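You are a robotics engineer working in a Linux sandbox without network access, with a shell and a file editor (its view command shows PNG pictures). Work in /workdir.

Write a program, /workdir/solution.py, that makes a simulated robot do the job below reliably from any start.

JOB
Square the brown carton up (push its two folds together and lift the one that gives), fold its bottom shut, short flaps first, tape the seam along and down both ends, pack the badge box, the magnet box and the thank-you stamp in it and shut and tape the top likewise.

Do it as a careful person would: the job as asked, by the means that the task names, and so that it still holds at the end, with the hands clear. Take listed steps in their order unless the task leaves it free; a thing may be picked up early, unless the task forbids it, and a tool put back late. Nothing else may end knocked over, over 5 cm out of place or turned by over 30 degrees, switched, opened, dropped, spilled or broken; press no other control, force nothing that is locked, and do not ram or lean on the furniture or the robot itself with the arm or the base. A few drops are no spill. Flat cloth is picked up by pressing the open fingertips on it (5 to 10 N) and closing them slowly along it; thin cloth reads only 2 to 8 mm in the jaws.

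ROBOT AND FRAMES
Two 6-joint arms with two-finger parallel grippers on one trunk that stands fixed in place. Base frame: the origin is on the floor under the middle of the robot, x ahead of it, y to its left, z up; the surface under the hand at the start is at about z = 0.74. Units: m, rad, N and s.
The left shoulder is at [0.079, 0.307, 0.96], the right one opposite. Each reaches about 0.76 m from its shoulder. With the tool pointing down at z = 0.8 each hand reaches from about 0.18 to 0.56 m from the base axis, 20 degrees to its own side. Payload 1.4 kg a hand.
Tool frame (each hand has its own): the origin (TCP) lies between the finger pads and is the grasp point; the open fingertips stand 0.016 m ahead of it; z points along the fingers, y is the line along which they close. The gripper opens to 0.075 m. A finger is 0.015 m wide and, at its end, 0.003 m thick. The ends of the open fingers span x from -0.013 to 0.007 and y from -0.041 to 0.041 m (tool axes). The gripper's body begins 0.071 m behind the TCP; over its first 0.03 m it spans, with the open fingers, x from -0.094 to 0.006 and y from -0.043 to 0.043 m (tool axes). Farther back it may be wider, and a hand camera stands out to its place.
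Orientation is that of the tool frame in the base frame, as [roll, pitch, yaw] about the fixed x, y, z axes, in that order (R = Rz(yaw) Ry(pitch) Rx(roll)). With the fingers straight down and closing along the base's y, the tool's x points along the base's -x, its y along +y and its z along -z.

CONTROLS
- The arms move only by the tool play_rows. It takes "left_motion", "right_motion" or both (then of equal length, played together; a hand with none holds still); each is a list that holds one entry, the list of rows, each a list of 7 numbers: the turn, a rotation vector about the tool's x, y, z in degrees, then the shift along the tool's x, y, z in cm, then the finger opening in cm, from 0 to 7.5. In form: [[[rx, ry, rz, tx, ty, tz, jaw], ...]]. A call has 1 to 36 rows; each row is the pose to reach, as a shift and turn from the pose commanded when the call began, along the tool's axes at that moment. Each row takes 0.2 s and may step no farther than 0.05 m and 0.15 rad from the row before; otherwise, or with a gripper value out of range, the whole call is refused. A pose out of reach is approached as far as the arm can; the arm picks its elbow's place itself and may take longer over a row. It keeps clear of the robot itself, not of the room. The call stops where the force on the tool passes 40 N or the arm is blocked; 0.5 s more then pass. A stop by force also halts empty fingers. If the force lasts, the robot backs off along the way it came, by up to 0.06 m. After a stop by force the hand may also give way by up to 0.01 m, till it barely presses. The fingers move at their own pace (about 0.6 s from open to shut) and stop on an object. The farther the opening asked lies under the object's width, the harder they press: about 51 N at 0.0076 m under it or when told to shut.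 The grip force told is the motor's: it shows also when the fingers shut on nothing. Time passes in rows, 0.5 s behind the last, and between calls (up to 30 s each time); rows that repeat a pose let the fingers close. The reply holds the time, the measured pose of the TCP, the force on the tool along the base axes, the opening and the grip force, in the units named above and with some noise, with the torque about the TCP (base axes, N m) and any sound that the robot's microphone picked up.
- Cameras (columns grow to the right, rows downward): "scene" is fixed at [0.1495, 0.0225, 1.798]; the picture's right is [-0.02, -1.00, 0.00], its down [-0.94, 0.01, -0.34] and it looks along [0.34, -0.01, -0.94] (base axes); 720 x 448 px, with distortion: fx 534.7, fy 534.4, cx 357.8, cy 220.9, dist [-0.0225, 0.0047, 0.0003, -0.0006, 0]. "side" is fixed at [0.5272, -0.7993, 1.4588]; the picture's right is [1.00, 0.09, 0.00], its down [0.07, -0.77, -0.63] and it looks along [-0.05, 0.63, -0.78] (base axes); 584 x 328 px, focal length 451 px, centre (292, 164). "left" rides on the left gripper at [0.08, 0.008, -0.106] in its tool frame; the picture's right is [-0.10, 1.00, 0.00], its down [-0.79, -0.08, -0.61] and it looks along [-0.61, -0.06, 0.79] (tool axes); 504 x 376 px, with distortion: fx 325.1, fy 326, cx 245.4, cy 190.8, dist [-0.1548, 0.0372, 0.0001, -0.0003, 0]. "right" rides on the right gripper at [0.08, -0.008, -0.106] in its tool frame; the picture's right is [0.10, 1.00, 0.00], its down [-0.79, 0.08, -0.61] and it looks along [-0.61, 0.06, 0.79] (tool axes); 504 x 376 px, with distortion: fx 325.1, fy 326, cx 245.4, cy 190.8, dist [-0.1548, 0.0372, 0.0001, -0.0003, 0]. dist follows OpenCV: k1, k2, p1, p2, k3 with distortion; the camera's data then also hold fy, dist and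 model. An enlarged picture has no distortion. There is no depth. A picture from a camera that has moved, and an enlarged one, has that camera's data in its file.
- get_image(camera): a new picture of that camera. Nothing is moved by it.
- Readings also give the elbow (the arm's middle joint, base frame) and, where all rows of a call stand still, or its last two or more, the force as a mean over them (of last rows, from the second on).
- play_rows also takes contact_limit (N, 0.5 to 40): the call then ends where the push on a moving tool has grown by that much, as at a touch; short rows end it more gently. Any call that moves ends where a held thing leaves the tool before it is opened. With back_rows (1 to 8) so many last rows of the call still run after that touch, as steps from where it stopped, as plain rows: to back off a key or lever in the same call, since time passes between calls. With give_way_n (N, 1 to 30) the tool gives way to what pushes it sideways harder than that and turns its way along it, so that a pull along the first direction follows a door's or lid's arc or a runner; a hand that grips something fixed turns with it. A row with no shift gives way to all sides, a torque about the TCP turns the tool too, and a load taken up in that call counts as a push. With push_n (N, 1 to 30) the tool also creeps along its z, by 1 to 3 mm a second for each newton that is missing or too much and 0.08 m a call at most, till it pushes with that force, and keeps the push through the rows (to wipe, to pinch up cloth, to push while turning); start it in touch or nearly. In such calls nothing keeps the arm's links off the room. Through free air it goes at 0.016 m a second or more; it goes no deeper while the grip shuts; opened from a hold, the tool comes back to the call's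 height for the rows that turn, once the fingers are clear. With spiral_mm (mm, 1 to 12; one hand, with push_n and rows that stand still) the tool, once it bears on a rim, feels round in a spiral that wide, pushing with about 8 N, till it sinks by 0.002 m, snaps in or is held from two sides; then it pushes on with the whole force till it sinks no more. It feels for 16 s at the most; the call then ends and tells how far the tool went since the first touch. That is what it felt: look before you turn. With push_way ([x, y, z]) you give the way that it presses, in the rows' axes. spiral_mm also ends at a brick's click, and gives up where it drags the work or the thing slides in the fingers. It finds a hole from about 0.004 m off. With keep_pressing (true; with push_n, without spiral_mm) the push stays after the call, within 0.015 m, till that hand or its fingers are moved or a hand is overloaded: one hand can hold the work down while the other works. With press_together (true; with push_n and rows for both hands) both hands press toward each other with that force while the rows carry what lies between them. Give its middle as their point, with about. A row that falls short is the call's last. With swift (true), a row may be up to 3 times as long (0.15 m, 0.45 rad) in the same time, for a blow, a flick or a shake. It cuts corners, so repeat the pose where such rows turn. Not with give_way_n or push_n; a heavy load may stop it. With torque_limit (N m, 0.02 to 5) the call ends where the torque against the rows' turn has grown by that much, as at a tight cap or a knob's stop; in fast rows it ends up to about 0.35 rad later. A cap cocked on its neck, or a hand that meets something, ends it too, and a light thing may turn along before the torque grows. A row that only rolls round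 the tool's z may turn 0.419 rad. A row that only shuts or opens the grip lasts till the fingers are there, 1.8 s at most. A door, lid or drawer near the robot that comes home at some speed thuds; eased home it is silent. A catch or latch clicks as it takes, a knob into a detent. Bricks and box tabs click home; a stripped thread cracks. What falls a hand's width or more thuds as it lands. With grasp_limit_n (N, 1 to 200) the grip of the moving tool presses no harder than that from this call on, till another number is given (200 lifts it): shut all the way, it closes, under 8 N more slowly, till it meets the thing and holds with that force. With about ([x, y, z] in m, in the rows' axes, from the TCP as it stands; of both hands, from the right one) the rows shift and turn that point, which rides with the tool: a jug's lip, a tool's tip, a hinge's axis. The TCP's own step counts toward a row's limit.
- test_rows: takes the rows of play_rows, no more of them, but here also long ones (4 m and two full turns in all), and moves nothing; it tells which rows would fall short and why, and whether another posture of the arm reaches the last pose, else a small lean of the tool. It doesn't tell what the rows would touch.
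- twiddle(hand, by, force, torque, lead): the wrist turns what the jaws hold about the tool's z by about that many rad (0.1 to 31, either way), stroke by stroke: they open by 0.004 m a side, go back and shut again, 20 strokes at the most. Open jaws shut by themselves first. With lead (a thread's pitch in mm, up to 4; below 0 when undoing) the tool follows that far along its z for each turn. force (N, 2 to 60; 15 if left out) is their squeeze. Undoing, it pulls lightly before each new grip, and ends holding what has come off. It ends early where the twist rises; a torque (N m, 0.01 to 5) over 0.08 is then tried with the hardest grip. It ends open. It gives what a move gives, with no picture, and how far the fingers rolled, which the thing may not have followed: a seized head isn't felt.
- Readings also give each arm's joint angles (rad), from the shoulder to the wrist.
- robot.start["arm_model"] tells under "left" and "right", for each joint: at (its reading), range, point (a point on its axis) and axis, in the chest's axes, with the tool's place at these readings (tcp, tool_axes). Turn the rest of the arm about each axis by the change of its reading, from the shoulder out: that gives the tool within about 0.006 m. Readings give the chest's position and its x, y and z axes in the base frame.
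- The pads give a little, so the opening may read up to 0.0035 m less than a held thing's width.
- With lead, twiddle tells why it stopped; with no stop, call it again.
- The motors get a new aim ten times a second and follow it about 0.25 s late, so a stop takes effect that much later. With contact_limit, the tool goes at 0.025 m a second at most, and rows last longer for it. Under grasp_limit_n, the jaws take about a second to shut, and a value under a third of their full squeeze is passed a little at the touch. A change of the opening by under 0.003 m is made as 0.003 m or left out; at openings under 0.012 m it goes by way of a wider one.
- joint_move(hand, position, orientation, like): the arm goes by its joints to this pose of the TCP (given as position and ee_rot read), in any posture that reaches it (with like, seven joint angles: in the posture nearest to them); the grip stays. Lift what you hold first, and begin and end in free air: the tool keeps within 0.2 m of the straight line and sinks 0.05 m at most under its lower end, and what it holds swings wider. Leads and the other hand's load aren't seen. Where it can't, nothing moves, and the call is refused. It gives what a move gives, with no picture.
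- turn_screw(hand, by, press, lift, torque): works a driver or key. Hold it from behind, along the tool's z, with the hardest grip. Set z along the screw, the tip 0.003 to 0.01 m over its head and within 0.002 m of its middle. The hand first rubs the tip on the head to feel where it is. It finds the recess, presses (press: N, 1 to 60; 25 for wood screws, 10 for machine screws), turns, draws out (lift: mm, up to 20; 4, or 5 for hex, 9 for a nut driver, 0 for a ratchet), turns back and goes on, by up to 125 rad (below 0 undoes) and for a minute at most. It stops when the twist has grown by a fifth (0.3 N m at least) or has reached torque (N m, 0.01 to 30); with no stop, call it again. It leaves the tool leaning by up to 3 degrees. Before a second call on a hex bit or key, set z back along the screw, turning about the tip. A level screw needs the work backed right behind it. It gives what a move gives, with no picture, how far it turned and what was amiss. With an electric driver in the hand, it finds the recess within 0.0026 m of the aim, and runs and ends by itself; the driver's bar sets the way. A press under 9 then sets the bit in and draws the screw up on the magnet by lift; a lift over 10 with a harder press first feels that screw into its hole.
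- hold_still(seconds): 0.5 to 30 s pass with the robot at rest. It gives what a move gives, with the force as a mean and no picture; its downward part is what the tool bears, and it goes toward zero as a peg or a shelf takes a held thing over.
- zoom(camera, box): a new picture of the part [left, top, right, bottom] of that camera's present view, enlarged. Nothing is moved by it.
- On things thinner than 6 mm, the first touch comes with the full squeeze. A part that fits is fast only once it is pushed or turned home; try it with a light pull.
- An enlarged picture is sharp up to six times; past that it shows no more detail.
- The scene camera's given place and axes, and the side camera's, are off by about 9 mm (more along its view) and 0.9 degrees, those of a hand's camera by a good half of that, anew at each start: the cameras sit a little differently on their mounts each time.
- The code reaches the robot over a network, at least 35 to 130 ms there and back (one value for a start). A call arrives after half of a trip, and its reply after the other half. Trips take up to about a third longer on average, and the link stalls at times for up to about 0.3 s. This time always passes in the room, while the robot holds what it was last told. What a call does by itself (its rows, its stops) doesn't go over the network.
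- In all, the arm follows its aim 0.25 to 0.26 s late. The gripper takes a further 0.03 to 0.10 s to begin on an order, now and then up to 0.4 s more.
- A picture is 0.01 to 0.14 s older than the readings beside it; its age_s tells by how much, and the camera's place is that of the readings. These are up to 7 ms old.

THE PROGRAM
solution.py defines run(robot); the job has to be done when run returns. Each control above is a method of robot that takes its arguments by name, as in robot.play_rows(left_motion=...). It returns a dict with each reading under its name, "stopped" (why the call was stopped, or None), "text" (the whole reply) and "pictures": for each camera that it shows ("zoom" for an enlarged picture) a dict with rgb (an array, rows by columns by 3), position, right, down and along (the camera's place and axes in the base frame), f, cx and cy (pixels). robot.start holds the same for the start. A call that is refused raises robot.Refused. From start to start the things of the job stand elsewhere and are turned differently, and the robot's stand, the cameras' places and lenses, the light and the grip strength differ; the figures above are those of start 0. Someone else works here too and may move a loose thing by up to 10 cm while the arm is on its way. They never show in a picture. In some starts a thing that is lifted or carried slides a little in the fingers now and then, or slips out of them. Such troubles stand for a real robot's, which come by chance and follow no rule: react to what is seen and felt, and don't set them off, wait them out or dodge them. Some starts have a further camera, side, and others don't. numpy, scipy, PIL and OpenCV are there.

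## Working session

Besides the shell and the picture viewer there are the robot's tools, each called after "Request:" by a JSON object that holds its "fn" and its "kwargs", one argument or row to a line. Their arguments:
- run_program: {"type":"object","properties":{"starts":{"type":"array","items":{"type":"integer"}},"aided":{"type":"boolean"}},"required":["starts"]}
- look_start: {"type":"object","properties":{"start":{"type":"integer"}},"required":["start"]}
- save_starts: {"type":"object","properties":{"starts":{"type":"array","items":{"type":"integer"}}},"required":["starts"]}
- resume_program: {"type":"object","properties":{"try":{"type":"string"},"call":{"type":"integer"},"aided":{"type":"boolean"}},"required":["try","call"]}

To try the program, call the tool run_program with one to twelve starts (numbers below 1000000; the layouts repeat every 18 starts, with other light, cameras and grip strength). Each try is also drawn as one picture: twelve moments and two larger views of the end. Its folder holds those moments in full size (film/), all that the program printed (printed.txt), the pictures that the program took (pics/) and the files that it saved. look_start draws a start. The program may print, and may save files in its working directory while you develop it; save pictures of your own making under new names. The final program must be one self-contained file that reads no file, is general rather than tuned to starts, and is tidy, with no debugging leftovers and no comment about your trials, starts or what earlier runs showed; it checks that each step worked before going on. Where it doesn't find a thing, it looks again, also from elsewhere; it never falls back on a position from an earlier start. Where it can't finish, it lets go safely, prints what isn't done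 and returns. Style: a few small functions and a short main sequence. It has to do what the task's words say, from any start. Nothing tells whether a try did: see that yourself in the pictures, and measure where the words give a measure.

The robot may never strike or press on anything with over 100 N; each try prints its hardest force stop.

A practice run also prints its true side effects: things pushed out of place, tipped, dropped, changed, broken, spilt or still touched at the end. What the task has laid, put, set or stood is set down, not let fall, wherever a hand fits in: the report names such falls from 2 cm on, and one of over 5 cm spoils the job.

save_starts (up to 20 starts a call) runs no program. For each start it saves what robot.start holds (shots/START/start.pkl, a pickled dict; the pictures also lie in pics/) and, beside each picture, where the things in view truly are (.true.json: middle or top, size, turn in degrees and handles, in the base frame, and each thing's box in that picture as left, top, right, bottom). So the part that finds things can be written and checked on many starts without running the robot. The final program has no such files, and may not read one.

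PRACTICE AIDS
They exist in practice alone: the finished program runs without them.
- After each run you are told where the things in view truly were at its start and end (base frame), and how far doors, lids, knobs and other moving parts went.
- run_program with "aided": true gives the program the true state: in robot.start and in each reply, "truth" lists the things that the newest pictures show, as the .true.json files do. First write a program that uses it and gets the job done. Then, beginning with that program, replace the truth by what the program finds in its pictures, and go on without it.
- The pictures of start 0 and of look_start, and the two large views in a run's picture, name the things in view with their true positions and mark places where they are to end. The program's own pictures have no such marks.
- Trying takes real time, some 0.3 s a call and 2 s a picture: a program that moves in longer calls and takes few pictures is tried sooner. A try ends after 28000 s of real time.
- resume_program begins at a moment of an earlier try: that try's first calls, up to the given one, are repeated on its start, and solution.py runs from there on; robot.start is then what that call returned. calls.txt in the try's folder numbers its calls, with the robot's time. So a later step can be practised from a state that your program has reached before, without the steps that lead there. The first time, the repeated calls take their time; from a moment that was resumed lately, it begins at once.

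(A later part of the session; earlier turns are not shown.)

```bash
cd /workdir && cat src/8_tape.py
```

```text
# ---- the tape gun

ROLLER = np.array([0.1415, -0.051, 0.003])
GUN_GRIP = np.array([-0.05, -0.017, 0]), frame(lean(X, 35), Y)
GUN_PARTS = np.array([cuboid([-0.09, -0.017, 0], np.eye(3), (0.127, 0.021, 0.028))]
                     + [cuboid([0.034, 0.008, 0.002], turn(angle * DEG * Z), (0.106, 0.014, 0.048))
                        for angle in range(0, 180, 15)])


def lying_gun(x, y, yaw):
    return [x, y, TABLE + 0.029] + GUN_PARTS @ turn(yaw * Z).T


def spot_gun(view, near=np.array([0.42, -0.5]), span=0.3):
    return spot(view, lying_gun, 'brown or teal', near, span, np.arange(-90, 91, 6) * DEG)


class Gun:
    """The tape gun in the right hand: its place and turn there, and where it belongs on the table."""

    def __init__(self, rig):
        self.rig, self.arm = rig, rig.right
        self.p, self.R = -GUN_GRIP[0] @ GUN_GRIP[1], GUN_GRIP[1].T
        reach_for(rig, 'tape gun', self.arm, spot_gun, self.plan)
        self.home = rig.places.setdefault('gun home', rig.places['tape gun'])
        rig.grip([self.arm], 0, rows=4, grasp_limit_n=200)
        check(0.015 < self.arm.gap < 0.03, 'the tape gun is not in the fingers')
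        self.arm.weight, self.arm.weight_at = 5.0, self.p + self.R @ (0.008 * X)
        self.arm.taken_from = self.lying(self.home)
        rig.go(self.arm, *(self.lying(rig.places['tape gun'], height) for height in (0.03, 0.15)), step=0.02, hold=0)

    def plan(self, place):
        grasp = self.lying(place)
        return self.arm, (Aim(grasp.p - 0.1 * grasp.R[:, 2], grasp.R, OPEN), grasp)

    def lying(self, place, height=0.0):
        return touch(on_table(place, 0.029 + height), turn(place[2] * Z) @ self.R.T, tip=self.p)

    def roller(self):
        return self.arm.point(self.p + self.R @ ROLLER)

    def over(self, box, u, z, slope, force=ZERO, v=0.0):
        """The aim that has the roller at u and z by the seam, with the handle raised by slope towards the robot."""
        R = turn((box.place[2] - 0.7 * np.clip(u, -0.1, 0.122)) * Z) @ turn(slope * DEG * Y) @ turn(90 * DEG * X)
        return touch(box.at(u, v, z), R @ self.R.T, force, tip=self.p + self.R @ ROLLER)

    def measure(self):
        """Holds the gun low over bare table and finds how it has come to sit in the fingers."""
        self.rig.travel({self.arm: self.over(Box([0.41, -0.25, 17 * DEG], 0.8), 0, 0, 48)}, hold=2)
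        p, R = self.arm.pose()

        def held(*x):
            turned = turn(self.R @ x[3:]) @ self.R
            return self.p + self.R @ (GUN_GRIP[0] + x[:3]) - turned @ GUN_GRIP[0], turned

        def shape(*x):
            return p + (held(*x)[0] + GUN_PARTS @ held(*x)[1].T) @ R.T

        found = fit([self.rig.overview(p, 0.45)], shape, 'brown or teal', np.zeros(6),
                    [0.015, 0.001, 0.005, 0.02, 0.08, 0.005], (0.025, 0.02, 0.012, 0.006, 0.004, 0.003), gap=0.005)
        note('held', np.round(found.x * ([1000] * 3 + [1 / DEG] * 3), 1), round(found.seen, 2), round(found.matched, 2))  #dev
        check(self.arm.gap > 0.015, 'the tape gun has slipped')
        if found.seen > 0.35 and found.matched > 0.6:
            self.p, self.R = held(*found.x)
            self.arm.taken_from = self.lying(self.home)


# ---- taping

END, TOP, DEPTH = 0.126, 0.013, -0.06


def pressing(box, u, z, force, yaw, tilt):
    """The left hand's open fingers on the top, one each side of the seam."""
    towards = turn(-yaw * DEG * Z) @ box.u
    return touch(box.at(u, 0, z), frame(lean(towards, tilt), cross(Z, towards)), -force * Z, OPEN)


def hold_flaps(rig, box):
    """Presses both long flaps shut near the robot's end, and then leans the hand out of the gun's way."""
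    arm, hand, shift = rig.left, partial(pressing, box, -0.04), 0.0
    rig.travel({arm: hand(0.09, 0, 10, 20)})
    rig.go(arm, hand(0.055, 0, 10, 20), step=0.015, hold=0)
    rig.go(arm, hand(0.03, 3, 10, 20), hand(0.004, 15, 10, 20), step=0.007, hold=2)
    check(abs(arm.point()[2] - box.c[2] - 0.004) < 0.012, 'the long flaps do not go down')
    way = arm.easiest(([hand(0.005, 17, 45, 22), hand(0.006, 19, yaw - 6, 36), hand(0.006, 19, yaw, tilt)]
                       for tilt in (54, 48, 42) for yaw in (62, 70, 76)), enough=0.07)
    for aim in way + way[-1:]:
        shift -= 0.8 * (0.006 + (arm.point() - box.c) @ box.v)
        rig.go(arm, aim._replace(p=aim.p + shift * box.v), step=0.007, swing=0.07, rows=2)


def leave_flaps(rig, box):
    p, R = rig.left.aim[:2]
    rig.go(rig.left, Aim(p + 0.014 * Z, R), rows=3, hold=0)
    rig.go(rig.left, Aim(p + 0.1 * box.v + 0.02 * Z, R), Aim(p + 0.22 * box.v + 0.08 * (box.u + Z), R), hold=0)


def hold_far_end(rig, box):
    rig.travel({rig.left: pressing(box, 0.04, 0.06, 0, 42, 26)})
    rig.go(rig.left, *(pressing(box, 0.04, z, force, 42, 26) for z, force in ((0.012, 0), (0.003, 4), (0.003, 19))),
           step=0.015, rows=3)


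class Taping:
    """Guides the gun's roller round the carton. It rolls freely, so it may not press on the corners."""

    def __init__(self, rig, gun, box):
        self.rig, self.gun, self.box = rig, gun, box
        self.drag, self.miss, self.hand = ZERO, ZERO, None

    def roll(self, u, z, slope, normal=ZERO, force=0.0, tolerance=0.008):
        """Rolls on to u and z, pressing on the face with this normal; the left hand braces the carton against that."""
        rig, box = self.rig, self.box
        for _ in range(5):
            self.drag = self.drag - (self.drag @ normal) * normal
            leg = {rig.right: self.gun.over(box, u, z, slope, self.drag - force * normal)}
            if self.hand:
                leg[rig.left] = self.hand._replace(wrench=self.hand.wrench + np.r_[force * self.brace, ZERO])
            rig.move([leg], step=0.006 if force else 0.012, swing=0.05, rows=2)
            check(rig.right.gap > 0.015, 'the tape gun has slipped')
            self.miss = box.at(u, 0, z) - self.gun.roller()
            stray = self.miss - (self.miss @ normal) * normal
            self.drag = np.clip(self.drag + 60 * stray, -2.5, 2.5)
            note('gun', self.gun, box, round(1000 * u), round(1000 * z), round(force, 1), np.round([box.u, box.v, Z] @ self.drag, 1))  #dev
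            if norm(stray) < tolerance:
                break
        check(norm(stray) < 0.015 and abs(self.miss @ normal) < 0.03, 'the roller does not follow the carton')

    def glide(self, u, z, slope, tolerance=0.012):
        self.drag = 0.5 * self.drag
        self.roll(u, z, slope, tolerance=tolerance)

    def feel(self, way):
        """Takes the face that the roller bears on to be where it is felt."""
        self.box.c = self.box.c - (self.miss @ way) * way

    def follow(self):
        self.box = follow_box(self.rig, self.box) or self.box

    def far_wall(self):
        rig, gun, box = self.rig, self.gun, self.box
        rig.go(gun.arm, gun.over(box, 0.09, 0.04, 62), step=0.02, hold=0)
        self.roll(0.09, TOP, 62, Z, 2)
        self.feel(Z)
        rig.go(gun.arm, gun.over(box, 0.09, 0.04, 62), gun.over(box, 0.15, 0.04, 68), gun.over(box, 0.147, DEPTH, 80),
               step=0.02, swing=0.07, hold=0)
        self.hand, self.brace = rig.left.aim, 0.45 * box.u
        self.glide(END + 0.01, DEPTH, 80, 0.005)
        self.roll(END, DEPTH, 80, box.u, 2)
        self.roll(END, DEPTH, 80, box.u, 5)
        self.drag = self.drag + 0.7 * Z
        for z, slope in ((-0.048, 79), (-0.036, 76), (-0.024, 72), (-0.013, 68)):
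            self.roll(END, z, slope, box.u, 5, 0.005)
        self.feel(box.u)
        self.glide(END + 0.003, -0.008, 66)
        self.hand = None
        self.glide(END + 0.003, 0.026, 62)
        self.glide(0.1, 0.024, 62, 0.004)
        self.roll(0.1, TOP, 62, Z, 2.5, 0.004)

    def seam(self, start, end):
        for u in np.linspace(start, end, 1 + int((start - end) / 0.012)):
            self.roll(u, TOP, np.interp(u, [-0.1, 0.06], [53, 62]), Z, np.interp(u, [0.03, 0.06], [7, 10]))
        self.feel(Z)

    def near_wall(self):
        rig, box = self.rig, self.box
        hold_far_end(rig, box)
        self.roll(-0.098, TOP, 52, Z, 6, 0.003)
        self.glide(-0.098, TOP + 0.004, 52)
        self.glide(-END - 0.012, TOP + 0.004, 48, 0.008)
        self.glide(-END - 0.01, -0.014, 42, 0.004)
        self.hand, self.brace = rig.left.aim, -0.45 * box.u
        self.roll(-END, -0.014, 41, -box.u, 2.5, 0.004)
        for z in np.linspace(-0.014, DEPTH, 5):
            self.roll(-END, z, 41, -box.u, 5.5, 0.005)
        self.feel(box.u)

    def cut(self):
        """Tips the gun until the blade cuts, and takes it away."""
        rig, gun, box = self.rig, self.gun, self.box
        rig.heard.clear()
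        for slope in (48, 53, 58, 63):
            self.roll(-END - 0.0008 * (slope - 46), DEPTH, slope, -box.u, 5, 0.014)
            if 'snap' in ' '.join(rig.heard):
                break
        rig.move([{rig.left: self.hand, gun.arm: gun.over(box, -0.148, DEPTH, slope)}], step=0.006, rows=3, hold=0)
        rig.move([{rig.left: Aim(self.hand.p + 0.01 * Z, self.hand.R), gun.arm: gun.over(box, -0.15, -0.01, 57)},
                  {rig.left: Aim(self.hand.p + 0.06 * Z, self.hand.R), gun.arm: gun.over(box, -0.145, 0.04, 60)}],
                 step=0.02, hold=0)


def lay_tape(rig, gun):
    box = find_box(rig)
    hold_flaps(rig, box)
    box = follow_box(rig, box)
    check(box and (np.abs(box.place - WORK_PLACES[rig.upright]) < [0.025, 0.025, 7 * DEG]).all(), 'the carton has moved')
    gun.measure()
    rig.travel({gun.arm: gun.over(box, 0.06, 0.06, 50, v=-0.2)}, {gun.arm: gun.over(box, 0.09, 0.08, 55, v=-0.1)})
    taping = Taping(rig, gun, box)
    taping.far_wall()
    taping.seam(0.1, 0.075)
    leave_flaps(rig, box)
    taping.follow()
    taping.seam(0.062, -0.09)
    taping.follow()
    taping.near_wall()
    taping.cut()
    rig.rest()


def bare_length(view, box, start, end):
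    """How much of the line from start to end looks like the card beside it, and so has no tape on it."""
    line = np.linspace(start, end, int(norm(end - start) / 0.002))[:, None]
    colours = np.dstack([view.warm, 2 * view.green, 0.7 * np.log(view.light)]).astype(np.float32)
    middle, *sides = (np.median(sample(colours, view.project(line + np.outer(np.linspace(v - 0.01, v + 0.01, 9), box.v))), 1)
                      for v in (0, 0.05, -0.05))
    contrast = np.linalg.norm(np.maximum(middle - sides, [-np.inf, -np.inf, 0]), axis=2).min(0)
    return 0.002 * (contrast < 0.08).sum()


def check_tape(rig):
    """Looks at the seam from above, and at each end with a hand's camera."""
    box = find_box(rig)
    bare = [bare_length(rig.overview(box.c, 0.35), box, box.at(-0.106, 0, 0), box.at(0.106, 0, 0))]
    walls = {arm: box.at(arm.side * (LENGTH / 2 + CARD), 0, 0) for arm in rig.arms}
    rig.travel({arm: gaze(wall - 0.03 * Z, box.at(arm.side * 0.21, arm.side * 0.15, 0.11), 30)
                for arm, wall in walls.items()}, hold=1)
    bare += [bare_length(rig.look(arm), box, wall - 0.008 * Z, wall - 0.044 * Z) for arm, wall in walls.items()]
    rig.rest()
    note('bare', np.round(bare, 3))  #dev
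    check(max(bare) < 0.007, 'the tape has a gap')


def tape(rig):
    """Tapes the far end, the seam and the near end in one run, and puts the gun back."""
    fold_long_flaps(rig)
    lay_tape(rig, Gun(rig))
    put_back(rig, rig.right)
    rig.places['tape gun'] = rig.places.pop('gun home')
    check_tape(rig)
```

```bash
cd /workdir && cat src/3_look.py src/4_items.py src/5_square.py
```

```text
# ---- finding things, and finding out how the arms and cameras are off

CAMERA = np.array([0.08, 0, -0.106])
GAZE = frame([-0.42, 0, 0.91], Y)
MIDDLE = np.array([0.4, -0.1, TABLE])


def gaze(target, eye, roll):
    """The aim that has the hand's camera at eye and target in its picture, above the fingers."""
    towards = unit(target - eye)
    R = turn(roll * DEG * towards) @ frame(towards, cross(Z, towards + 0.3 * X)) @ GAZE.T
    return Aim(eye - R @ CAMERA, R)


def survey_aims(arm, target, count=9):
    """Safe poses that show target, as different from each other as the joints allow."""
    random, aims, joints = np.random.default_rng(0), [], []
    for _ in range(1500):
        eye = np.array([random.uniform(0.15, 0.45), arm.side * random.uniform(-0.15, 0.35), random.uniform(0.95, 1.15)])
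        aim = gaze(target, eye, random.uniform(-150, 150))
        hand = aim.p + np.vstack([HAND_OUTLINE, TIP]) @ aim.R.T
        if hand[:, 0].max() < 0.5 and hand[:, 2].min() > 0.87 and (arm.side * hand[:, 1]).min() > -0.17 \
                and aim.p[0] > 0.22 and norm((aim.p - arm.shoulder)[:2]) > 0.2 and arm.ease([aim]) > 0.1:
            aims.append(aim)
            joints.append(arm.motors(aim)[0] * [1, 1, 1, 1, 2, 1])
    joints = np.array(joints)
    distances = np.array([norm(aim.p - target) for aim in aims])
    chosen = [int(np.argmin(distances))]
    while len(chosen) < count:
        apart = np.linalg.norm(joints[:, None] - joints[chosen], axis=2).min(1)
        chosen.append(int(np.argmax(apart / distances)))
    return [aims[i] for i in sorted(chosen, key=lambda i: joints[i][5])]


def spot(view, shape, colour, near, span, yaws, least=1.0):
    """The x, y and yaw of a thing within span of near, or None if the view does not show it."""
    score, place = search(view, shape, colour, near, span, yaws)
    if score < least:
        return None
    found = fit([view], shape, colour, place, [0.01, 0.01, 0.15], (0.012, 0.008, 0.005, 0.003), gap=0.005)
    return found.x if found.seen > 0.3 else None


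def views_around(rig, arm):
    """The scene camera's view, and then more from a hand's camera and from above while that arm is out of the way."""
    rig.rest()
    yield rig.overview()
    for y in (0.2, 0.6, -0.1):
        target, eye = np.array([0.42, arm.side * y, TABLE]), np.array([0.27, arm.side * (0.12 + 0.6 * y), 1.15])
        aim, = arm.easiest([gaze(target, eye, arm.side * roll)] for roll in (90, -90))
        rig.travel({arm: aim._replace(jaw=OPEN)}, hold=1)
        yield rig.overview()
        yield rig.look(arm)


def find(rig, arm, name, spotter):
    """Looks for a thing, from one place after the other."""
    for view in views_around(rig, arm):
        place = spotter(view)
        if place is not None:
            return place
    raise Trouble(f'the {name} is nowhere to be seen')


def slot_darkness(view, x, y, yaw):
    """How dark the slots between the upper flaps are, if the flat carton lies this way round."""
    along, across = np.meshgrid(np.r_[-0.115:-0.06:0.005, 0.06:0.115:0.005], np.arange(-0.012, 0.012, 0.001))
    up = heading(yaw)
    points = [x, y, TABLE + 0.01] + along[..., None] * up + (0.035 + across[..., None]) * cross(Z, up)
    light = sample(view.light, view.project(points)) + 1
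    return np.median(1 - light.min(0) / np.median(light, 0))


def spot_flat(view):
    place = spot(view, lying_carton, 'brown', MIDDLE, 0.35, np.arange(-90, 90, 5) * DEG)
    if place is None:
        return None
    yaw = max((place[2], wrap(place[2] + np.pi)), key=lambda yaw: slot_darkness(view, *place[:2], yaw))
    return np.r_[place[:2], yaw]


def find_flat(rig):
    """The flat carton's x, y and yaw, and an enlarged view of it."""
    place = find(rig, rig.right, 'carton', spot_flat)
    rig.rest()
    view = rig.overview(on_table(place), 0.55)
    return fit([view], lying_carton, 'brown', place, [0.02, 0.02, 0.1]).x, view


def on_table(place, height=0.0):
    return np.array([place[0], place[1], TABLE + height])


def survey(rig, arm, target):
    views = []
    for aim in survey_aims(arm, target):
        try:
            rig.swing(arm, aim)
        except rig.robot.Refused:
            continue
        rig.go(arm, aim, hold=0)
        views.append(rig.look(arm))
    rig.swing(arm, arm.home)
    return views


def calibrate(rig):
    """Looks at the flat carton from many sides and works out how the arms and cameras differ from their readings."""
    for arm in rig.arms:
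        rig.swing(arm, arm.home)
    place, view = find_flat(rig)
    views = [view] + survey(rig, rig.left, on_table(place)) + survey(rig, rig.right, on_table(place))
    later = fit([rig.overview(on_table(place), 0.55)], lying_carton, 'brown', place, [0.02, 0.02, 0.1])
    check(later.seen > 0.4 and norm((later.x - place) * [1, 1, 0.2]) < 0.002, 'the carton moved while it was measured')

    def errors(x):
        return dict(zip((None, rig.left, rig.right), np.split(x[3:], [6, 6 + len(ARM_DOUBT)])))

    found = fit(views, lying_carton, 'brown', np.r_[place, np.zeros(6 + 2 * len(ARM_DOUBT))],
                np.r_[0.03, 0.03, 0.1, SCENE_DOUBT, ARM_DOUBT, ARM_DOUBT],
                (0.05, 0.04, 0.03, 0.02, 0.012, 0.006, 0.004, 0.003),
                lambda x: [view.placed(errors(x)[view.arm]) for view in views])
    note('cal', found, views=views, poses=[view.placed(errors(found.x)[view.arm]) for view in views])  #dev
    check(found.matched > 0.6 and found.seen > 0.3, 'the cameras do not agree on where the carton is')
    rig.scene_error, rig.left.error, rig.right.error = errors(found.x).values()
    rig.places['carton'] = found.x[:3]
    for arm in rig.arms:
        rig.swing(arm, arm.home)


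# ---- the three things to pack

GENTLE = 15
ASIDE = 0.3


def spot_item(item, view, near=np.array([0.45, 0.15]), span=0.35):
    return spot(view, item_shape(item), item.colour, near, span, np.arange(-90, 90, 10) * DEG,
                least=1.3 if item is STAMP else 1.0)


def grasps(item, place, ways):
    """For each lean, sideways lean and twist in ways: a pose to look from, and the grasp of an item."""
    for forward, sideways, twist in ways:
        for yaw in sorted((place[2], place[2] + np.pi), key=lambda yaw: -np.cos(yaw)):
            along = heading(yaw + twist * DEG)
            R = turn(sideways * DEG * along) @ frame(lean(along, forward), cross(Z, along))
            p = on_table(place, max(0.023 + 0.0004 * abs(sideways), item.size[2] - 0.005))
            yield [Aim(p - R @ [-0.025, 0, 0.1], R, OPEN), Aim(p, R)]


def plan_grasp(rig, item, upright, place):
    """The arm and its aims for taking an item: squarely with the left hand if it can, else in any way that holds."""
    ways = [(forward, 0, 0) for forward in ((0,) if upright else (0, 10, 20, 30, -10))]
    plan = rig.left.easiest(grasps(item, place, ways), 0.1, 0.04, above=0.04)
    if plan:
        return rig.left, plan
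    twists = (0, 20, -20, 90) if item.size[0] < 0.065 else (0, 20, -20)
    ways = sorted(((forward, sideways, twist) for forward in range(0, 60, 10) for sideways in (0, 15, -15)
                   for twist in twists), key=lambda way: way[0] + 2 * abs(way[1]) + 2 * abs(wrap(way[2], 90)))
    for least in (0.05, -0.02):
        for arm in rig.arms:
            plan = arm.easiest(grasps(item, place, ways), 0.1, least, above=0.005)
            if plan:
                return arm, plan
    raise Trouble(f'the {item.name} is out of reach')


def reach_for(rig, name, searcher, spotter, planner):
    """Brings open fingers round a thing, looking at it from close by first; returns the arm."""
    place = rig.places.pop(name, None)
    for _ in range(5):
        place = find(rig, searcher, name, spotter) if place is None else place
        arm, (above, grasp) = planner(place)
        rig.travel({**{other: other.home for other in rig.arms}, arm: above}, hold=1)
        expected, place = place, spotter(rig.look(arm), place, 0.13)
        note('item', name, place)  #dev
        if place is not None and norm((place - expected)[:2]) < 0.02 and abs(wrap(place[2] - expected[2], np.pi)) < 0.15:
            R = turn(wrap(place[2] - expected[2], np.pi) * Z)
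            grasp = Aim(on_table(place) + R @ (grasp.p - on_table(expected)), R @ grasp.R, OPEN)
            rig.go(arm, grasp._replace(p=grasp.p + 0.04 * Z), grasp, step=0.02)
            rig.places[name] = place
            return arm
    raise Trouble(f'the {name} could not be taken')


def take(rig, item, upright=False):
    """Takes an item; returns the arm that holds it."""
    arm = reach_for(rig, item.name, rig.left, partial(spot_item, item), partial(plan_grasp, rig, item, upright))
    rig.grip([arm], 0, rows=5, grasp_limit_n=GENTLE)
    check(0.018 < arm.gap < 0.07, f'the {item.name} is not in the fingers')
    arm.taken_from = arm.aim
    return arm


def let_go(rig, arm, jaw):
    arm.taken_from = None
    rig.grip([arm], jaw, grasp_limit_n=200)


def put_back(rig, arm):
    """Sets what a hand holds down where it was taken from."""
    p, R = arm.taken_from[:2]
    rig.travel({arm: Aim(p + 0.15 * Z, R)})
    rig.go(arm, Aim(p + 0.03 * Z, R), step=0.02)
    rig.go(arm, Aim(p + 0.002 * Z, R), step=0.007)
    arm.weight = 0.0
    rig.go(arm, Aim(p, R), rows=2)
    let_go(rig, arm, arm.gap + 0.028)
    rig.shift({arm: 0.08 * Z})


def free_spots(rig, item):
    """Places with room for an item, those well to the left first."""
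    others = [rig.places[other.name][:2] for other in ITEMS if other is not item and other.name in rig.places]
    x, y, yaw = rig.places['carton']
    spots = [np.array([x, y]) for y in (0.325, 0.37, 0.25, 0.18, 0.11, 0.04, -0.02) for x in np.arange(0.28, 0.53, 0.02)]
    return [spot for spot in spots if all(norm(spot - other) > 0.098 for other in others)
            and (np.abs((spot - [x, y]) @ turn(yaw * Z)[:2, :2]) > [0.185, 0.24]).any()]


def set_aside(rig, item, arm):
    """Sets the item in the hand down as far out of the carton's way as the arm can."""
    held, yaw = arm.aim, wrap(rig.places[item.name][2], np.pi)
    down, = arm.easiest(([Aim(on_table(spot, held.p[2] - TABLE + 0.002), turn(by * Z) @ held.R)]
                         for spot in free_spots(rig, item) for by in (-yaw, np.pi - yaw, -yaw / 2)), 0.05, above=0.005)
    rig.go(arm, Aim(held.p + 0.045 * Z, held.R), Aim(down.p + 0.045 * Z, down.R), swing=0.14, hold=0)
    check(arm.gap > 0.018, f'the {item.name} slipped from the fingers')
    rig.go(arm, down, step=0.012)
    let_go(rig, arm, OPEN)
    rig.shift({arm: 0.08 * Z})
    rig.places[item.name] = np.r_[down.p[:2], yaw + turn_of(down.R @ held.R.T)[2]]


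def clear_table(rig):
    """Makes room for the carton."""
    rig.rest()
    view = rig.overview()
    for item in ITEMS:
        place = spot_item(item, view)
        rig.places[item.name] = find(rig, rig.left, item.name, partial(spot_item, item)) if place is None else place
    for item in sorted(ITEMS, key=lambda item: norm(rig.places[item.name][:2] - [0.3, ASIDE])):
        for _ in range(3):
            x, y, _ = rig.places[item.name]
            if y < ASIDE or not 0.27 < x < 0.53:
                set_aside(rig, item, take(rig, item))


# ---- squaring the carton up

FLAT_PLACE = np.array([0.385, -0.07, 0.0])


def centre_flat(rig):
    """Slides the flat carton between the arms with a fingertip of each, its bottom towards the robot."""
    for _ in range(9):
        place = find_flat(rig)[0]
        note('flat', place)  #dev
        if (np.abs(place - FLAT_PLACE) < [0.018, 0.025, 8 * DEG]).all():
            rig.places['carton'] = place
            return place
        swing = np.clip(-place[2], -40 * DEG, 40 * DEG)
        goal = on_table(FLAT_PLACE) - 0.045 * X * (abs(place[2]) > 35 * DEG)

        def fingers(share, height, force=0):
            middle = on_table(place) + (goal - on_table(place)) * share + height * Z
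            across = cross(Z, heading(swing * (share - 0.5)))
            push = force * (0.4 * (share > 0) * unit(goal - on_table(place)) - Z)
            return {arm: touch(middle + 0.105 * arm.side * across, frame(lean(X - arm.side * Y, 20), Y), push, 0)
                    for arm in rig.arms}

        rig.travel(fingers(0, 0.09))
        rig.move([fingers(0, 0.016), fingers(0, 0.011, 3.5)], step=0.02, rows=2)
        rig.move([fingers(share, 0.011, 3.5) for share in (0.25, 0.5, 0.75, 1)], step=0.015, hold=2)
        rig.move([fingers(1, 0.08)], hold=0)
    raise Trouble('the flat carton could not be brought between the arms')


def find_lying(rig, corner):
    """The x, y and yaw of the carton on its side, and the angle of its corners."""
    x, y, yaw = rig.places['carton'][:3]
    rig.rest()
    view = rig.overview(np.array([x, y, TABLE + 0.06]), 0.62)
    fits = []
    for angle in {corner, *np.radians([2, 35, 65, 90, 110])}:
        place = search(view, lambda *place: lying_carton(*place, angle), 'brown', np.array([x, y]), 0.14,
                       yaw + np.arange(-30, 31, 5) * DEG)[1]
        fits.append(fit([view], lying_carton, 'brown', np.r_[place, angle], [0.02, 0.02, 0.1, 0.2]))
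    best = max(fits, key=lambda found: found.seen)
    note('lying', best.x, best.seen, sorted(round(f.seen, 2) for f in fits))  #dev
    check(best.seen > 0.4, 'the carton does not lie as it should')
    rig.places['carton'] = best.x[:3]
    return best.x


def bend_corners(rig, place):
    """Pushes the two folds together, lifts the right one and bends the corners as far as they go."""
    *_, yaw, corner = place
    up, left = heading(yaw), cross(Z, heading(yaw))
    pivot = on_table(place, CARD) + (WIDTH / 2 * np.cos(corner) - LENGTH / 2) * left
    level = np.zeros(2)

    def fingers(angle, force, gap=0.0, above=0.0, down=(0, 0)):
        wall_angle = min(angle, 106 * DEG)
        wall, floor = turn(-wall_angle * up) @ -left, turn((angle - wall_angle) * up) @ left
        early, late = np.interp(angle, [0.15, 0.5], [1, 0]), np.interp(angle, [0.35, 1.35], [0, 1])
        tips = np.outer(level + above, Z) + pivot + [
            (LENGTH + 0.001 + 0.004 * late + gap) * floor + 0.006 * late * wall,
            (WIDTH + 0.001 - 0.013 * late) * wall - (0.004 * late + gap) * left - (0.009 - 0.0075 * early) * Z]
        push = force * unit(tips[1] - tips[0])
        return {rig.left: touch(tips[0], frame(lean(-left, 45) + 0.3 * late * up, left),
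                                push - down[0] * Z, 0, TIP - 0.0025 * Y),
                rig.right: touch(tips[1], frame(lean(left, 4 + 18 * early + 4 * late) + 0.15 * late * up, left),
                                 -push - down[1] * Z, 0, TIP + 0.0025 * Y)}

    def folds_give(force):
        rig.move([fingers(FLAT, 7, down=(2.5, 0))], step=0.008, rows=3, hold=2)
        flat = rig.span()
        note('span', flat)  #dev
        check(abs(flat - LENGTH - WIDTH) < 0.025, 'the folds are not between the fingers')
        rig.move([fingers(8 * DEG, 10, down=(2.5, -0.7)), fingers(9 * DEG, force, down=(2.5, -0.7))], rows=3, hold=2)
        flat = rig.span()
        rig.move([fingers(16 * DEG, force, down=(2, 0)), fingers(30 * DEG, force - 4, down=(1, 0))], step=0.008)
        note('span', force, flat, rig.span())  #dev
        return flat - rig.span() > 0.005

    rig.travel(fingers(corner, 0, 0.03, 0.1))
    rig.move([fingers(corner, 0, 0.015, 0.015)], step=0.02)
    if corner > 15 * DEG:
        rig.move([fingers(corner, 0, 0.012, 0.003), fingers(corner, 0, 0.002)], step=0.005)
    else:
        rig.move([fingers(FLAT, 0, 0.012, (0.003, -0.0045)), fingers(FLAT, 0, 0.012, (-0.002, -0.0095), (3, 3))],
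                 rows=2, hold=2)
        level += [arm.pose()[0][2] - arm.aim.p[2] - 0.002 for arm in rig.arms]
        note('level', level)  #dev
        rig.move([fingers(FLAT, 0, 0.01, 0, (2, 0)), fingers(FLAT, 1, 0.002, 0, (2, 0))], rows=3, hold=0)
        if not any(map(folds_give, (18, 23, 28))):
            rig.move([fingers(corner, 8), fingers(corner, 0, 0.01)], step=0.01)
            raise Trouble('the folds did not give')
    rig.move([fingers(angle * DEG, np.interp(angle, [35, 50, 70, 105], [9, 6, 4, 2]))
              for angle in range(42, 147, 8) if angle * DEG > corner + 0.05], step=0.012, hold=5)
    rig.move([fingers(angle * DEG, 1.5) for angle in range(138, 105, -8)]
             + [fingers(95 * DEG, 0), fingers(80 * DEG, 0, 0.015)], step=0.012, hold=0)
    rig.shift({arm: 0.04 * arm.side * left + 0.04 * Z for arm in rig.arms})


def square(rig):
    """Opens the carton, and bends its corners past square until they spring back to just that."""
    place = find_lying(rig, FLAT)
    for _ in range(4):
        if place[3] < 15 * DEG:
            place[:3] = centre_flat(rig)
        if place[3] < 85 * DEG:
            bend_corners(rig, place)
            place = find_lying(rig, 85 * DEG)
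    check(place[3] > 75 * DEG, 'the carton does not stay square')
```

```bash
cd /workdir && cat src/6_stand.py src/7_fold.py src/8_turn.py src/8_u_pack.py src/9_main.py
```

```text
# ---- standing the carton up and moving it

WORK_PLACES = {False: np.array([0.357, -0.032, 17 * DEG]), True: np.array([0.382, -0.04, 19.5 * DEG])}
SAG = 12 * DEG
SQUEEZE = 6


class Box:
    """The standing carton: the middle of its rim, and its directions along and across the seam."""

    def __init__(self, place, rim, long_flaps=(90, 90)):
        self.place, self.long_flaps = place, long_flaps
        self.c, self.u, self.v = np.array([place[0], place[1], rim]), heading(place[2]), heading(place[2] + np.pi / 2)

    def at(self, u, v, z):
        return self.c + u * self.u + v * self.v + z * Z


def rim_height(upright):
    return TABLE + LONG_WALL + (CARD if upright else FLAP + 0.0005)


def standing_carton(upright):
    """The carton on its closed bottom, or else on its top flaps, which may sway."""
    def shape(x, y, yaw, corner=90 * DEG, sway=0.0, *flaps):
        height = rim_height(upright) - LONG_WALL / 2 - (not upright) * FLAP * (1 - np.cos(sway))
        return carton(np.array([x, y, height]), turn(yaw * Z), corner,
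                      np.full(4, 90 * DEG) if upright else (0, 0, sway, -sway), flaps or STRAIGHT)
    return shape


def find_box(rig):
    """Measures the standing carton, and how far its long flaps are bent in."""
    (x, y, yaw), shape = rig.places['carton'], standing_carton(rig.upright)
    rig.rest()
    view = rig.overview(np.array([x, y, TABLE + 0.1]), 0.55)
    evidence, fits = view.mask('brown') - view.mask('table'), []
    for long_flaps in (0, 0), (0, 45), (45, 0), (45, 45), (90, 90):
        rest = np.radians([90, 0, rig.short_flaps, rig.short_flaps, *long_flaps])
        place = search(view, lambda *place: shape(*place, *rest), 'brown', np.array([x, y]), 0.13,
                       yaw + np.arange(-32, 33, 4) * DEG)[1]
        fits.append(fit([view], shape, 'brown', np.r_[place, rest], [0.02, 0.02, 0.1, 0.1, 0.05, 0.1, 0.1, 0.25, 0.25]))
    found = max(fits, key=lambda found: (paint(evidence.shape, view.project(shape(*found.x))) * evidence).sum())
    note('box', found.x, found.seen, found.matched)  #dev
    check(found.seen > 0.25 and found.matched > 0.6, 'the carton does not stand as it should')
    rig.places['carton'] = found.x[:3]
    return Box(found.x[:3], rim_height(rig.upright), found.x[7:] / DEG)


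def follow_box(rig, box):
    """Measures the shut carton again while the hands are on it; None if it is not about there."""
    guess = np.r_[box.c[:2], box.place[2], 90 * DEG, 0, np.radians([95, 95, 90, 90])]
    found = fit([rig.overview(box.c, 0.5)], standing_carton(rig.upright), 'brown', guess,
                [0.015, 0.012, 0.04, 0.03, 0.1] + [0.01] * 4, (0.035, 0.025, 0.015, 0.008, 0.004, 0.003))
    note('box', found.x, found.seen, found.matched)  #dev
    return Box(found.x[:3], box.c[2]) if found.seen > 0.22 and found.matched > 0.8 else None


def stand(rig):
    """Tips the carton up onto its top flaps by a bottom flap, and turns it lengthwise."""
    arm, place, goal = rig.right, find_lying(rig, 90 * DEG), WORK_PLACES[False]
    held = np.array([-LONG_WALL / 2 - 0.058, 0, (WIDTH + CARD) / 2])
    foot = np.array([LONG_WALL / 2 + FLAP, 0, -WIDTH / 2 - CARD])
    start = on_table(place) + turn(place[2] * Z) @ held

    def standing(sag=0.0, lift=0.0):
        R = turn(goal[2] * Z) @ turn(sag * X)
        hinge = Box(goal, rim_height(False)).at(0, -(WIDTH + CARD) / 2, lift)
        return Aim(hinge + 0.058 * R[:, 2], R @ frame(lean(X, 22), Y))

    def tipped(share):
        yaw, pitch = place[2] + (goal[2] - 90 * DEG - place[2]) * share ** 1.5, (28 + 62 * share) * DEG
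        height = (turn(pitch * Y) @ (held - foot))[2] + min(0.022, 0.1 * share)
        return Aim(on_table(start + (standing(SAG).p - start) * [share ** 2, share, 0], height),
                   turn(yaw * Z) @ turn((pitch + SAG * share) * Y) @ frame(heading(22 * DEG), -Z))

    pinch = Aim(on_table(start, 0.18) + 0.008 * heading(place[2]), tipped(0).R, OPEN)
    before = pinch._replace(p=pinch.p - 0.055 * pinch.R[:, 2] * [1, 1, 0])
    rig.travel({arm: before._replace(p=before.p + 0.12 * Z)})
    rig.go(arm, before, pinch, step=0.02)
    rig.grip([arm], 0)
    check(arm.gap > 0.001, 'the flap is not in the fingers')
    rig.go(arm, *map(tipped, np.linspace(0, 1, 13)[1:]), standing(SAG, 0.022), step=0.015, swing=0.07, hold=0)
    rig.go(arm, standing(SAG, 0.004), standing(), step=0.006, swing=0.05)
    rig.grip([arm], 0.03)
    rig.shift({arm: 0.05 * Z})
    rig.places['carton'] = goal


def carry(rig, poses):
    """Squeezes the long walls between the sides of the shut fingertips, about which the carton can swing.

    Each pose on the way gives the x, y, yaw and height of the point between the hands, and their lean forwards."""
    def hands(pose, force=0.0, gap=0.0, up=0.0):
        v, leg = heading(pose[2] + np.pi / 2), {}
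        for arm in rig.arms:
            side = arm.side * v
            point = on_table(pose, pose[3] + up) + (WIDTH / 2 + CARD + 0.002 + gap) * side
            leg[arm] = touch(point, turn(-pose[4] * DEG * v) @ frame(lean(-side, 36), v), -force * side, 0)
        return leg

    first, last = poses[0], poses[-1]
    rig.travel(hands(first, 0, 0.07, 0.04))
    rig.move([hands(first, 0, 0.03), hands(first, 0, 0.008)], step=0.02)
    rig.settle(rig.arms)
    rig.move([hands(first, 2), hands(first, SQUEEZE)], rows=3)
    try:
        check(abs(rig.span() - WIDTH - 0.01) < 0.014, 'the carton is not between the hands')
        rig.move([hands(pose, SQUEEZE) for pose in poses[1:]], step=0.008, swing=0.07, hold=2)
    finally:
        rig.move([hands(last, 2), hands(last, 0, 0.005)], rows=2, hold=0)
    rig.move([hands(last, 0, 0.03), hands(last, 0, 0.07, 0.04)], hold=0)
    rig.places['carton'] = np.array(last[:3])


def bring_to_work_place(rig):
    """Slides the standing carton to where both arms can work on it."""
    goal, height = WORK_PLACES[rig.upright], rim_height(rig.upright) - TABLE - 0.03
    for left in range(4, -1, -1):
        box = find_box(rig)
        if (np.abs(box.place - goal) < np.array([0.01, 0.01, 2.5 * DEG]) * (1 + 0.5 * (left < 3))).all():
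            return box
        check(left, 'the carton could not be brought to its place')
        carry(rig, [(*place, height, 25) for place in np.linspace(box.place, goal, 3)])


# ---- folding the flaps

def short_flap_light(rig, box):
    """How bright it is beside each short wall, against the table: dark inside the carton, bright on a folded flap."""
    view = rig.overview(box.c, 0.55)
    u, v = np.meshgrid(np.arange(0.055, 0.095, 0.004), np.arange(-0.015, 0.016, 0.005))
    places = (view.project(box.at(end * u[..., None], v[..., None], -0.008)) for end in (1, -1))
    return np.array([np.median(sample(view.light, pixels)) for pixels in places]) / np.median(
        view.light[view.mask('table') > 0.5])


def fold_short_flaps(rig):
    """Bends both short flaps in and pinches them against their walls, so that they stay down."""
    box = bring_to_work_place(rig)
    before = short_flap_light(rig, box)

    def hands(inward, height, torque=0.0, jaw=0.055):
        """The inner fingertips, so far in from the short walls and above the rim."""
        tip, leg = np.interp(height, [-0.026, 0.055, 0.095], [24, 35, 47]), {}
        for arm in rig.arms:
            out, side = arm.side * box.u, arm.side * box.v
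            point = box.c + (0.1375 - inward) * out + (height - 0.003) * Z + 0.002 * side
            push = -torque / (inward ** 2 + height ** 2) * (height * out + inward * Z)
            leg[arm] = touch(point, frame(lean(-side, tip), cross(side, Z)), push, jaw)
        return leg

    path = [hands(-0.003, 0.055), hands(0.02, 0.052, 0.24), hands(0.035, 0.04, 0.33), hands(0.04, 0.02, 0.33),
            hands(0.04, 0, 0.33), hands(0.036, -0.026, 0.33), hands(0.044, -0.026, 0.17)]
    rig.travel(hands(-0.025, 0.095))
    rig.move([hands(-0.025, 0.055)])
    rig.move(path, step=0.01)
    for jaw in (0.013, 0.055) * 2:
        with suppress(Trouble):
            rig.grip(rig.arms, jaw, rows=4)
    rig.move([hands(0.036, 0.03), hands(0.02, 0.095)], hold=0)
    rig.short_flaps = 95
    after = short_flap_light(rig, find_box(rig))
    note('light', before, after)  #dev
    check((after > np.minimum(1.25 * before, 0.6)).all(), 'a short flap does not stay down')


def crease_long_flap(rig, box, arm, other):
    """Presses a long flap flat with one hand, while the other, open, backs the opposite wall."""
    side, edge = arm.side * box.v, TIP - 0.009 * X
    hinge, brace = box.c + WIDTH / 2 * side, box.c - (WIDTH / 2 + CARD) * side - 0.01 * Z
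    angle, torque, reach = 0, 0.35, 0.061

    def normal(angle):
        return side * np.cos(angle * DEG) + Z * np.sin(angle * DEG)

    def hands(angle, torque=0.0, off=0.0, up=0.0):
        push = -torque / 0.058 * normal(np.interp(angle, [12, 60, 92], [0, 42, 88]))
        point = hinge + reach * normal(angle + 90) + (0.005 + off) * normal(angle) + up * Z
        return {arm: touch(point, frame(lean(-side, 18) + 0.3 * box.u, cross(side, Z)), push, 0, edge),
                other: touch(brace - off * side + up * Z, frame(lean(side, 50), cross(Z, side)), -(push @ side) * side,
                             OPEN, edge)}

    rig.travel(hands(0, 0, 0.035, 0.04))
    rig.move([hands(0, 0, 0.025), hands(0, 0, 0.008)], step=0.02, hold=0)
    for _ in range(20):
        goal, before = min(max(angle, 0) + 12, 92), angle
        rig.move([hands(goal, torque)], step=0.008, rows=2)
        lever = arm.point(edge) - hinge - (other.point(edge) - brace) @ side * side
        radius = np.hypot(lever @ side, lever[2])
        angle = (np.arctan2(-lever @ side, lever[2]) + 0.005 / radius) / DEG
        note('long', round(goal), round(torque, 2), round(1000 * reach), round(angle), round(1000 * radius))  #dev
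        if angle > 88 or angle > 80 and angle < before + 1.5 and torque > 0.6:
            break
        torque = np.clip(torque + 0.015 * (goal - angle) + 0.05 * (goal == 92), 0.3, 0.9)
        reach = np.clip(reach + 0.8 * (0.06 - radius), 0.055, 0.085)
    reach = 0.061
    rig.move([hands(min(angle, 70), 0.2, 0.002), hands(min(angle, 45), 0, 0.006), hands(min(angle, 25), 0, 0.025)],
             step=0.02, hold=0)


def fold_long_flaps(rig):
    """Creases both long flaps, so that they stay bent in far enough for one hand to press them shut."""
    for left in range(4, -1, -1):
        box = bring_to_work_place(rig)
        if min(box.long_flaps) > 34:
            return
        check(left, 'a long flap does not stay bent')
        crease_long_flap(rig, box, *(rig.arms if box.long_flaps[0] <= 34 else rig.arms[::-1]))


# ---- turning the carton over

HALF_SIZE = np.array([LENGTH / 2 + CARD, (FLAP + LONG_WALL + CARD) / 2])


def carton_on_end(x, y, yaw, corner=90 * DEG):
    """The carton on a short wall; yaw points from its closed bottom to its open top."""
    centre = np.array([x, y, TABLE + HALF_SIZE[0]]) - (FLAP - CARD) / 2 * heading(yaw)
    R = turn(yaw * Z) @ turn(-90 * DEG * Y) @ turn((90 * DEG - corner) * Z)
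    return carton(centre, R, corner, STRAIGHT, np.full(4, 90 * DEG))


def find_stance(rig):
    """Whether the carton stands on end, and its x, y and yaw."""
    rig.rest()
    x, y, yaw = rig.places['carton']
    view, fits = rig.overview(np.array([x, y, TABLE + 0.1]), 0.65), []
    for on_end, shape in enumerate((standing_carton(True), carton_on_end)):
        score, place = search(view, shape, 'brown', np.array([x, y]), 0.16, yaw + np.arange(-40, 41, 4) * DEG)
        found = fit([view], shape, 'brown', np.r_[place, 90 * DEG], [0.02, 0.02, 0.1, 0.1])
        fits.append((2 * score + found.seen, on_end, found))
    _, on_end, found = max(fits)
    note('stance', [(round(s, 2), f.x.round(3), round(f.seen, 2), round(f.matched, 2)) for s, _, f in fits])  #dev
    check(found.seen > 0.3 and found.matched > 0.7, 'the carton does not stand as it should')
    rig.places['carton'] = found.x[:3]
    return on_end, found.x[:3]


def quarter_turn(rig, place, half, pivot, goal, forwards):
    """Lifts the carton by a pivot, from which it swings a quarter turn towards the robot, and sets it down at goal.

    Its half size, and the pivot's place from its middle, are given forwards and upwards."""
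    start, end = place + np.r_[pivot[0] * heading(place[2])[:2], 0], goal - np.r_[pivot[1] * heading(goal[2])[:2], 0]
    top = norm(half + pivot) + 0.012
    carry(rig, [(*start, half[1] + pivot[1], forwards), (*(start + end) / 2, top, 30), (*end, top, 30),
                (*end, half[0] + pivot[0] - 0.004, 30)])
    rig.places['carton'] = goal


def turn_over(rig):
    """Turns the carton over its near end, in two quarter turns."""
    goal = WORK_PLACES[True]
    for _ in range(6):
        on_end, place = find_stance(rig)
        if on_end:
            rig.upright, rig.short_flaps = True, 0
            quarter_turn(rig, place, HALF_SIZE[::-1], np.array([0.014, 0]), goal, 0)
        elif rig.upright:
            return
        else:
            quarter_turn(rig, place, HALF_SIZE, np.array([0.075, 0.028]), goal - [0, 0, 12 * DEG], 30)
    raise Trouble('the carton could not be turned over')


# ---- packing

Slot = namedtuple('Slot', 'item v level lean')
SLOTS = Slot(BADGE, 0.025, 0, 0), Slot(MAGNET, -0.035, 0, 7), Slot(STAMP, 0.023, BADGE.size[2], 0)
FLOOR = TABLE + 2 * CARD + 0.001


def take_upright(rig, item):
    """Takes an item from straight above with the left hand, after laying it within that hand's reach if need be."""
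    for _ in range(3):
        arm = take(rig, item, upright=True)
        along = heading(rig.places[item.name][2])
        if arm is rig.left and arm.aim.R[2, 2] < -0.999 and abs(arm.aim.R[:, 0] @ along) > 0.99:
            return arm
        set_aside(rig, item, arm)
    raise Trouble(f'the {item.name} cannot be taken from above')


def way_in(box, slot, height):
    """The aims that lower the hand to a slot. It only just fits in the carton, lengthwise."""
    levels = 0.975, 0.89, 0.835, FLOOR + slot.level + height
    return [Aim(box.at(0.006, share * slot.v, z - box.c[2]), turn(-(slot.lean + more) * DEG * box.u) @ frame(-Z, box.v))
            for z, share, more in zip(levels, (0.5, 0.8, 1, 1), (16, 6, 0, 0))]


def seen_inside(rig, box, item):
    view = rig.overview(box.c, 0.4)
    u, v = np.meshgrid(np.arange(-0.105, 0.105, 0.002), np.arange(-0.072, 0.072, 0.002))
    area = sample(view.mask(item.colour), view.project(box.at(u[..., None], v[..., None], -0.065))).sum() * 0.002 ** 2
    note('inside', item.name, round(area / item.size[0] / item.size[1], 2))  #dev
    return area > 0.15 * item.size[0] * item.size[1]


def put_in(rig, slot):
    item = slot.item
    arm = take_upright(rig, item)
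    rig.shift({arm: 0.09 * Z})
    way = way_in(find_box(rig), slot, arm.taken_from.p[2] - TABLE)
    check(arm.ease(way) > -0.15, 'the carton is out of reach')
    rig.travel({arm: way[0]}, hold=1)
    check(arm.gap > 0.018, f'the {item.name} slipped from the fingers')
    try:
        rig.go(arm, *way[1:3], step=0.015)
        rig.settle([arm])
        rig.go(arm, way[3], step=0.008)
        note('in', rig.look(arm) and item.name)  #dev
        check(arm.pose()[0][2] < way[3].p[2] + 0.02, f'the {item.name} does not go down into the carton')
        let_go(rig, arm, item.size[1] + 0.008)
    finally:
        if arm.gap < 0.018 or not arm.taken_from:
            rig.packed.append(item.name)
    rig.go(arm, *way[2::-1], step=0.02, hold=0)


def pack(rig):
    """Sets the two boxes side by side in the carton, and the stamp on top."""
    for slot in SLOTS:
        box = bring_to_work_place(rig)
        if slot.item is not STAMP and seen_inside(rig, box, slot.item):
            rig.packed.append(slot.item.name)
        if slot.item.name not in rig.packed:
            put_in(rig, slot)

# ---- the job

def back_off(rig):
    """Frees both hands, puts back what they hold, and brings them up and aside."""
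    failures = Trouble, rig.robot.Refused
    for arm in rig.arms:
        if arm.gap < 0.015 or not arm.taken_from:
            arm.weight = 0.0
            with suppress(*failures):
                let_go(rig, arm, arm.gap + 0.01)
    rig.withdraw()
    for arm in sorted(rig.arms, key=lambda arm: bool(arm.taken_from)):
        for _ in range(3):
            if arm.taken_from:
                with suppress(*failures):
                    put_back(rig, arm)
        with suppress(*failures):
            rig.swing(arm, arm.home)


def attempt(rig, step, tries=4):
    for _ in range(tries):
        try:
            step(rig)
            return True
        except (Trouble, rig.robot.Refused) as trouble:
            print(f'{step.__name__}: {trouble}')
            note('TROUBLE', step.__name__, trouble)  #dev
            back_off(rig)
    return False


JOB = (('measure the arms and cameras', calibrate),
       ('make room', clear_table),
       ('square the carton up', square),
       ('stand it bottom up', stand),
       ("fold the bottom's short flaps", fold_short_flaps),
       ("fold the bottom's long flaps", fold_long_flaps),
       ('tape the bottom', tape),
       ('turn the carton over', turn_over),
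       ('pack the three things', pack),
       ("fold the top's short flaps", fold_short_flaps),
       ("fold the top's long flaps", fold_long_flaps),
       ('tape the top', tape))


def run(robot):
    rig = Rig(robot)
    for done, (_, step) in enumerate(JOB):
        if not attempt(rig, step):
            print('Not done:', '; '.join(task for task, _ in JOB[done:]))
            return
    print('The carton is packed and taped shut.')
STEPS = 'calibrate clear_table square stand fold_short_flaps fold_long_flaps tape turn_over pack fold_short_flaps2 fold_long_flaps2 tape2'.split()  #dev
```

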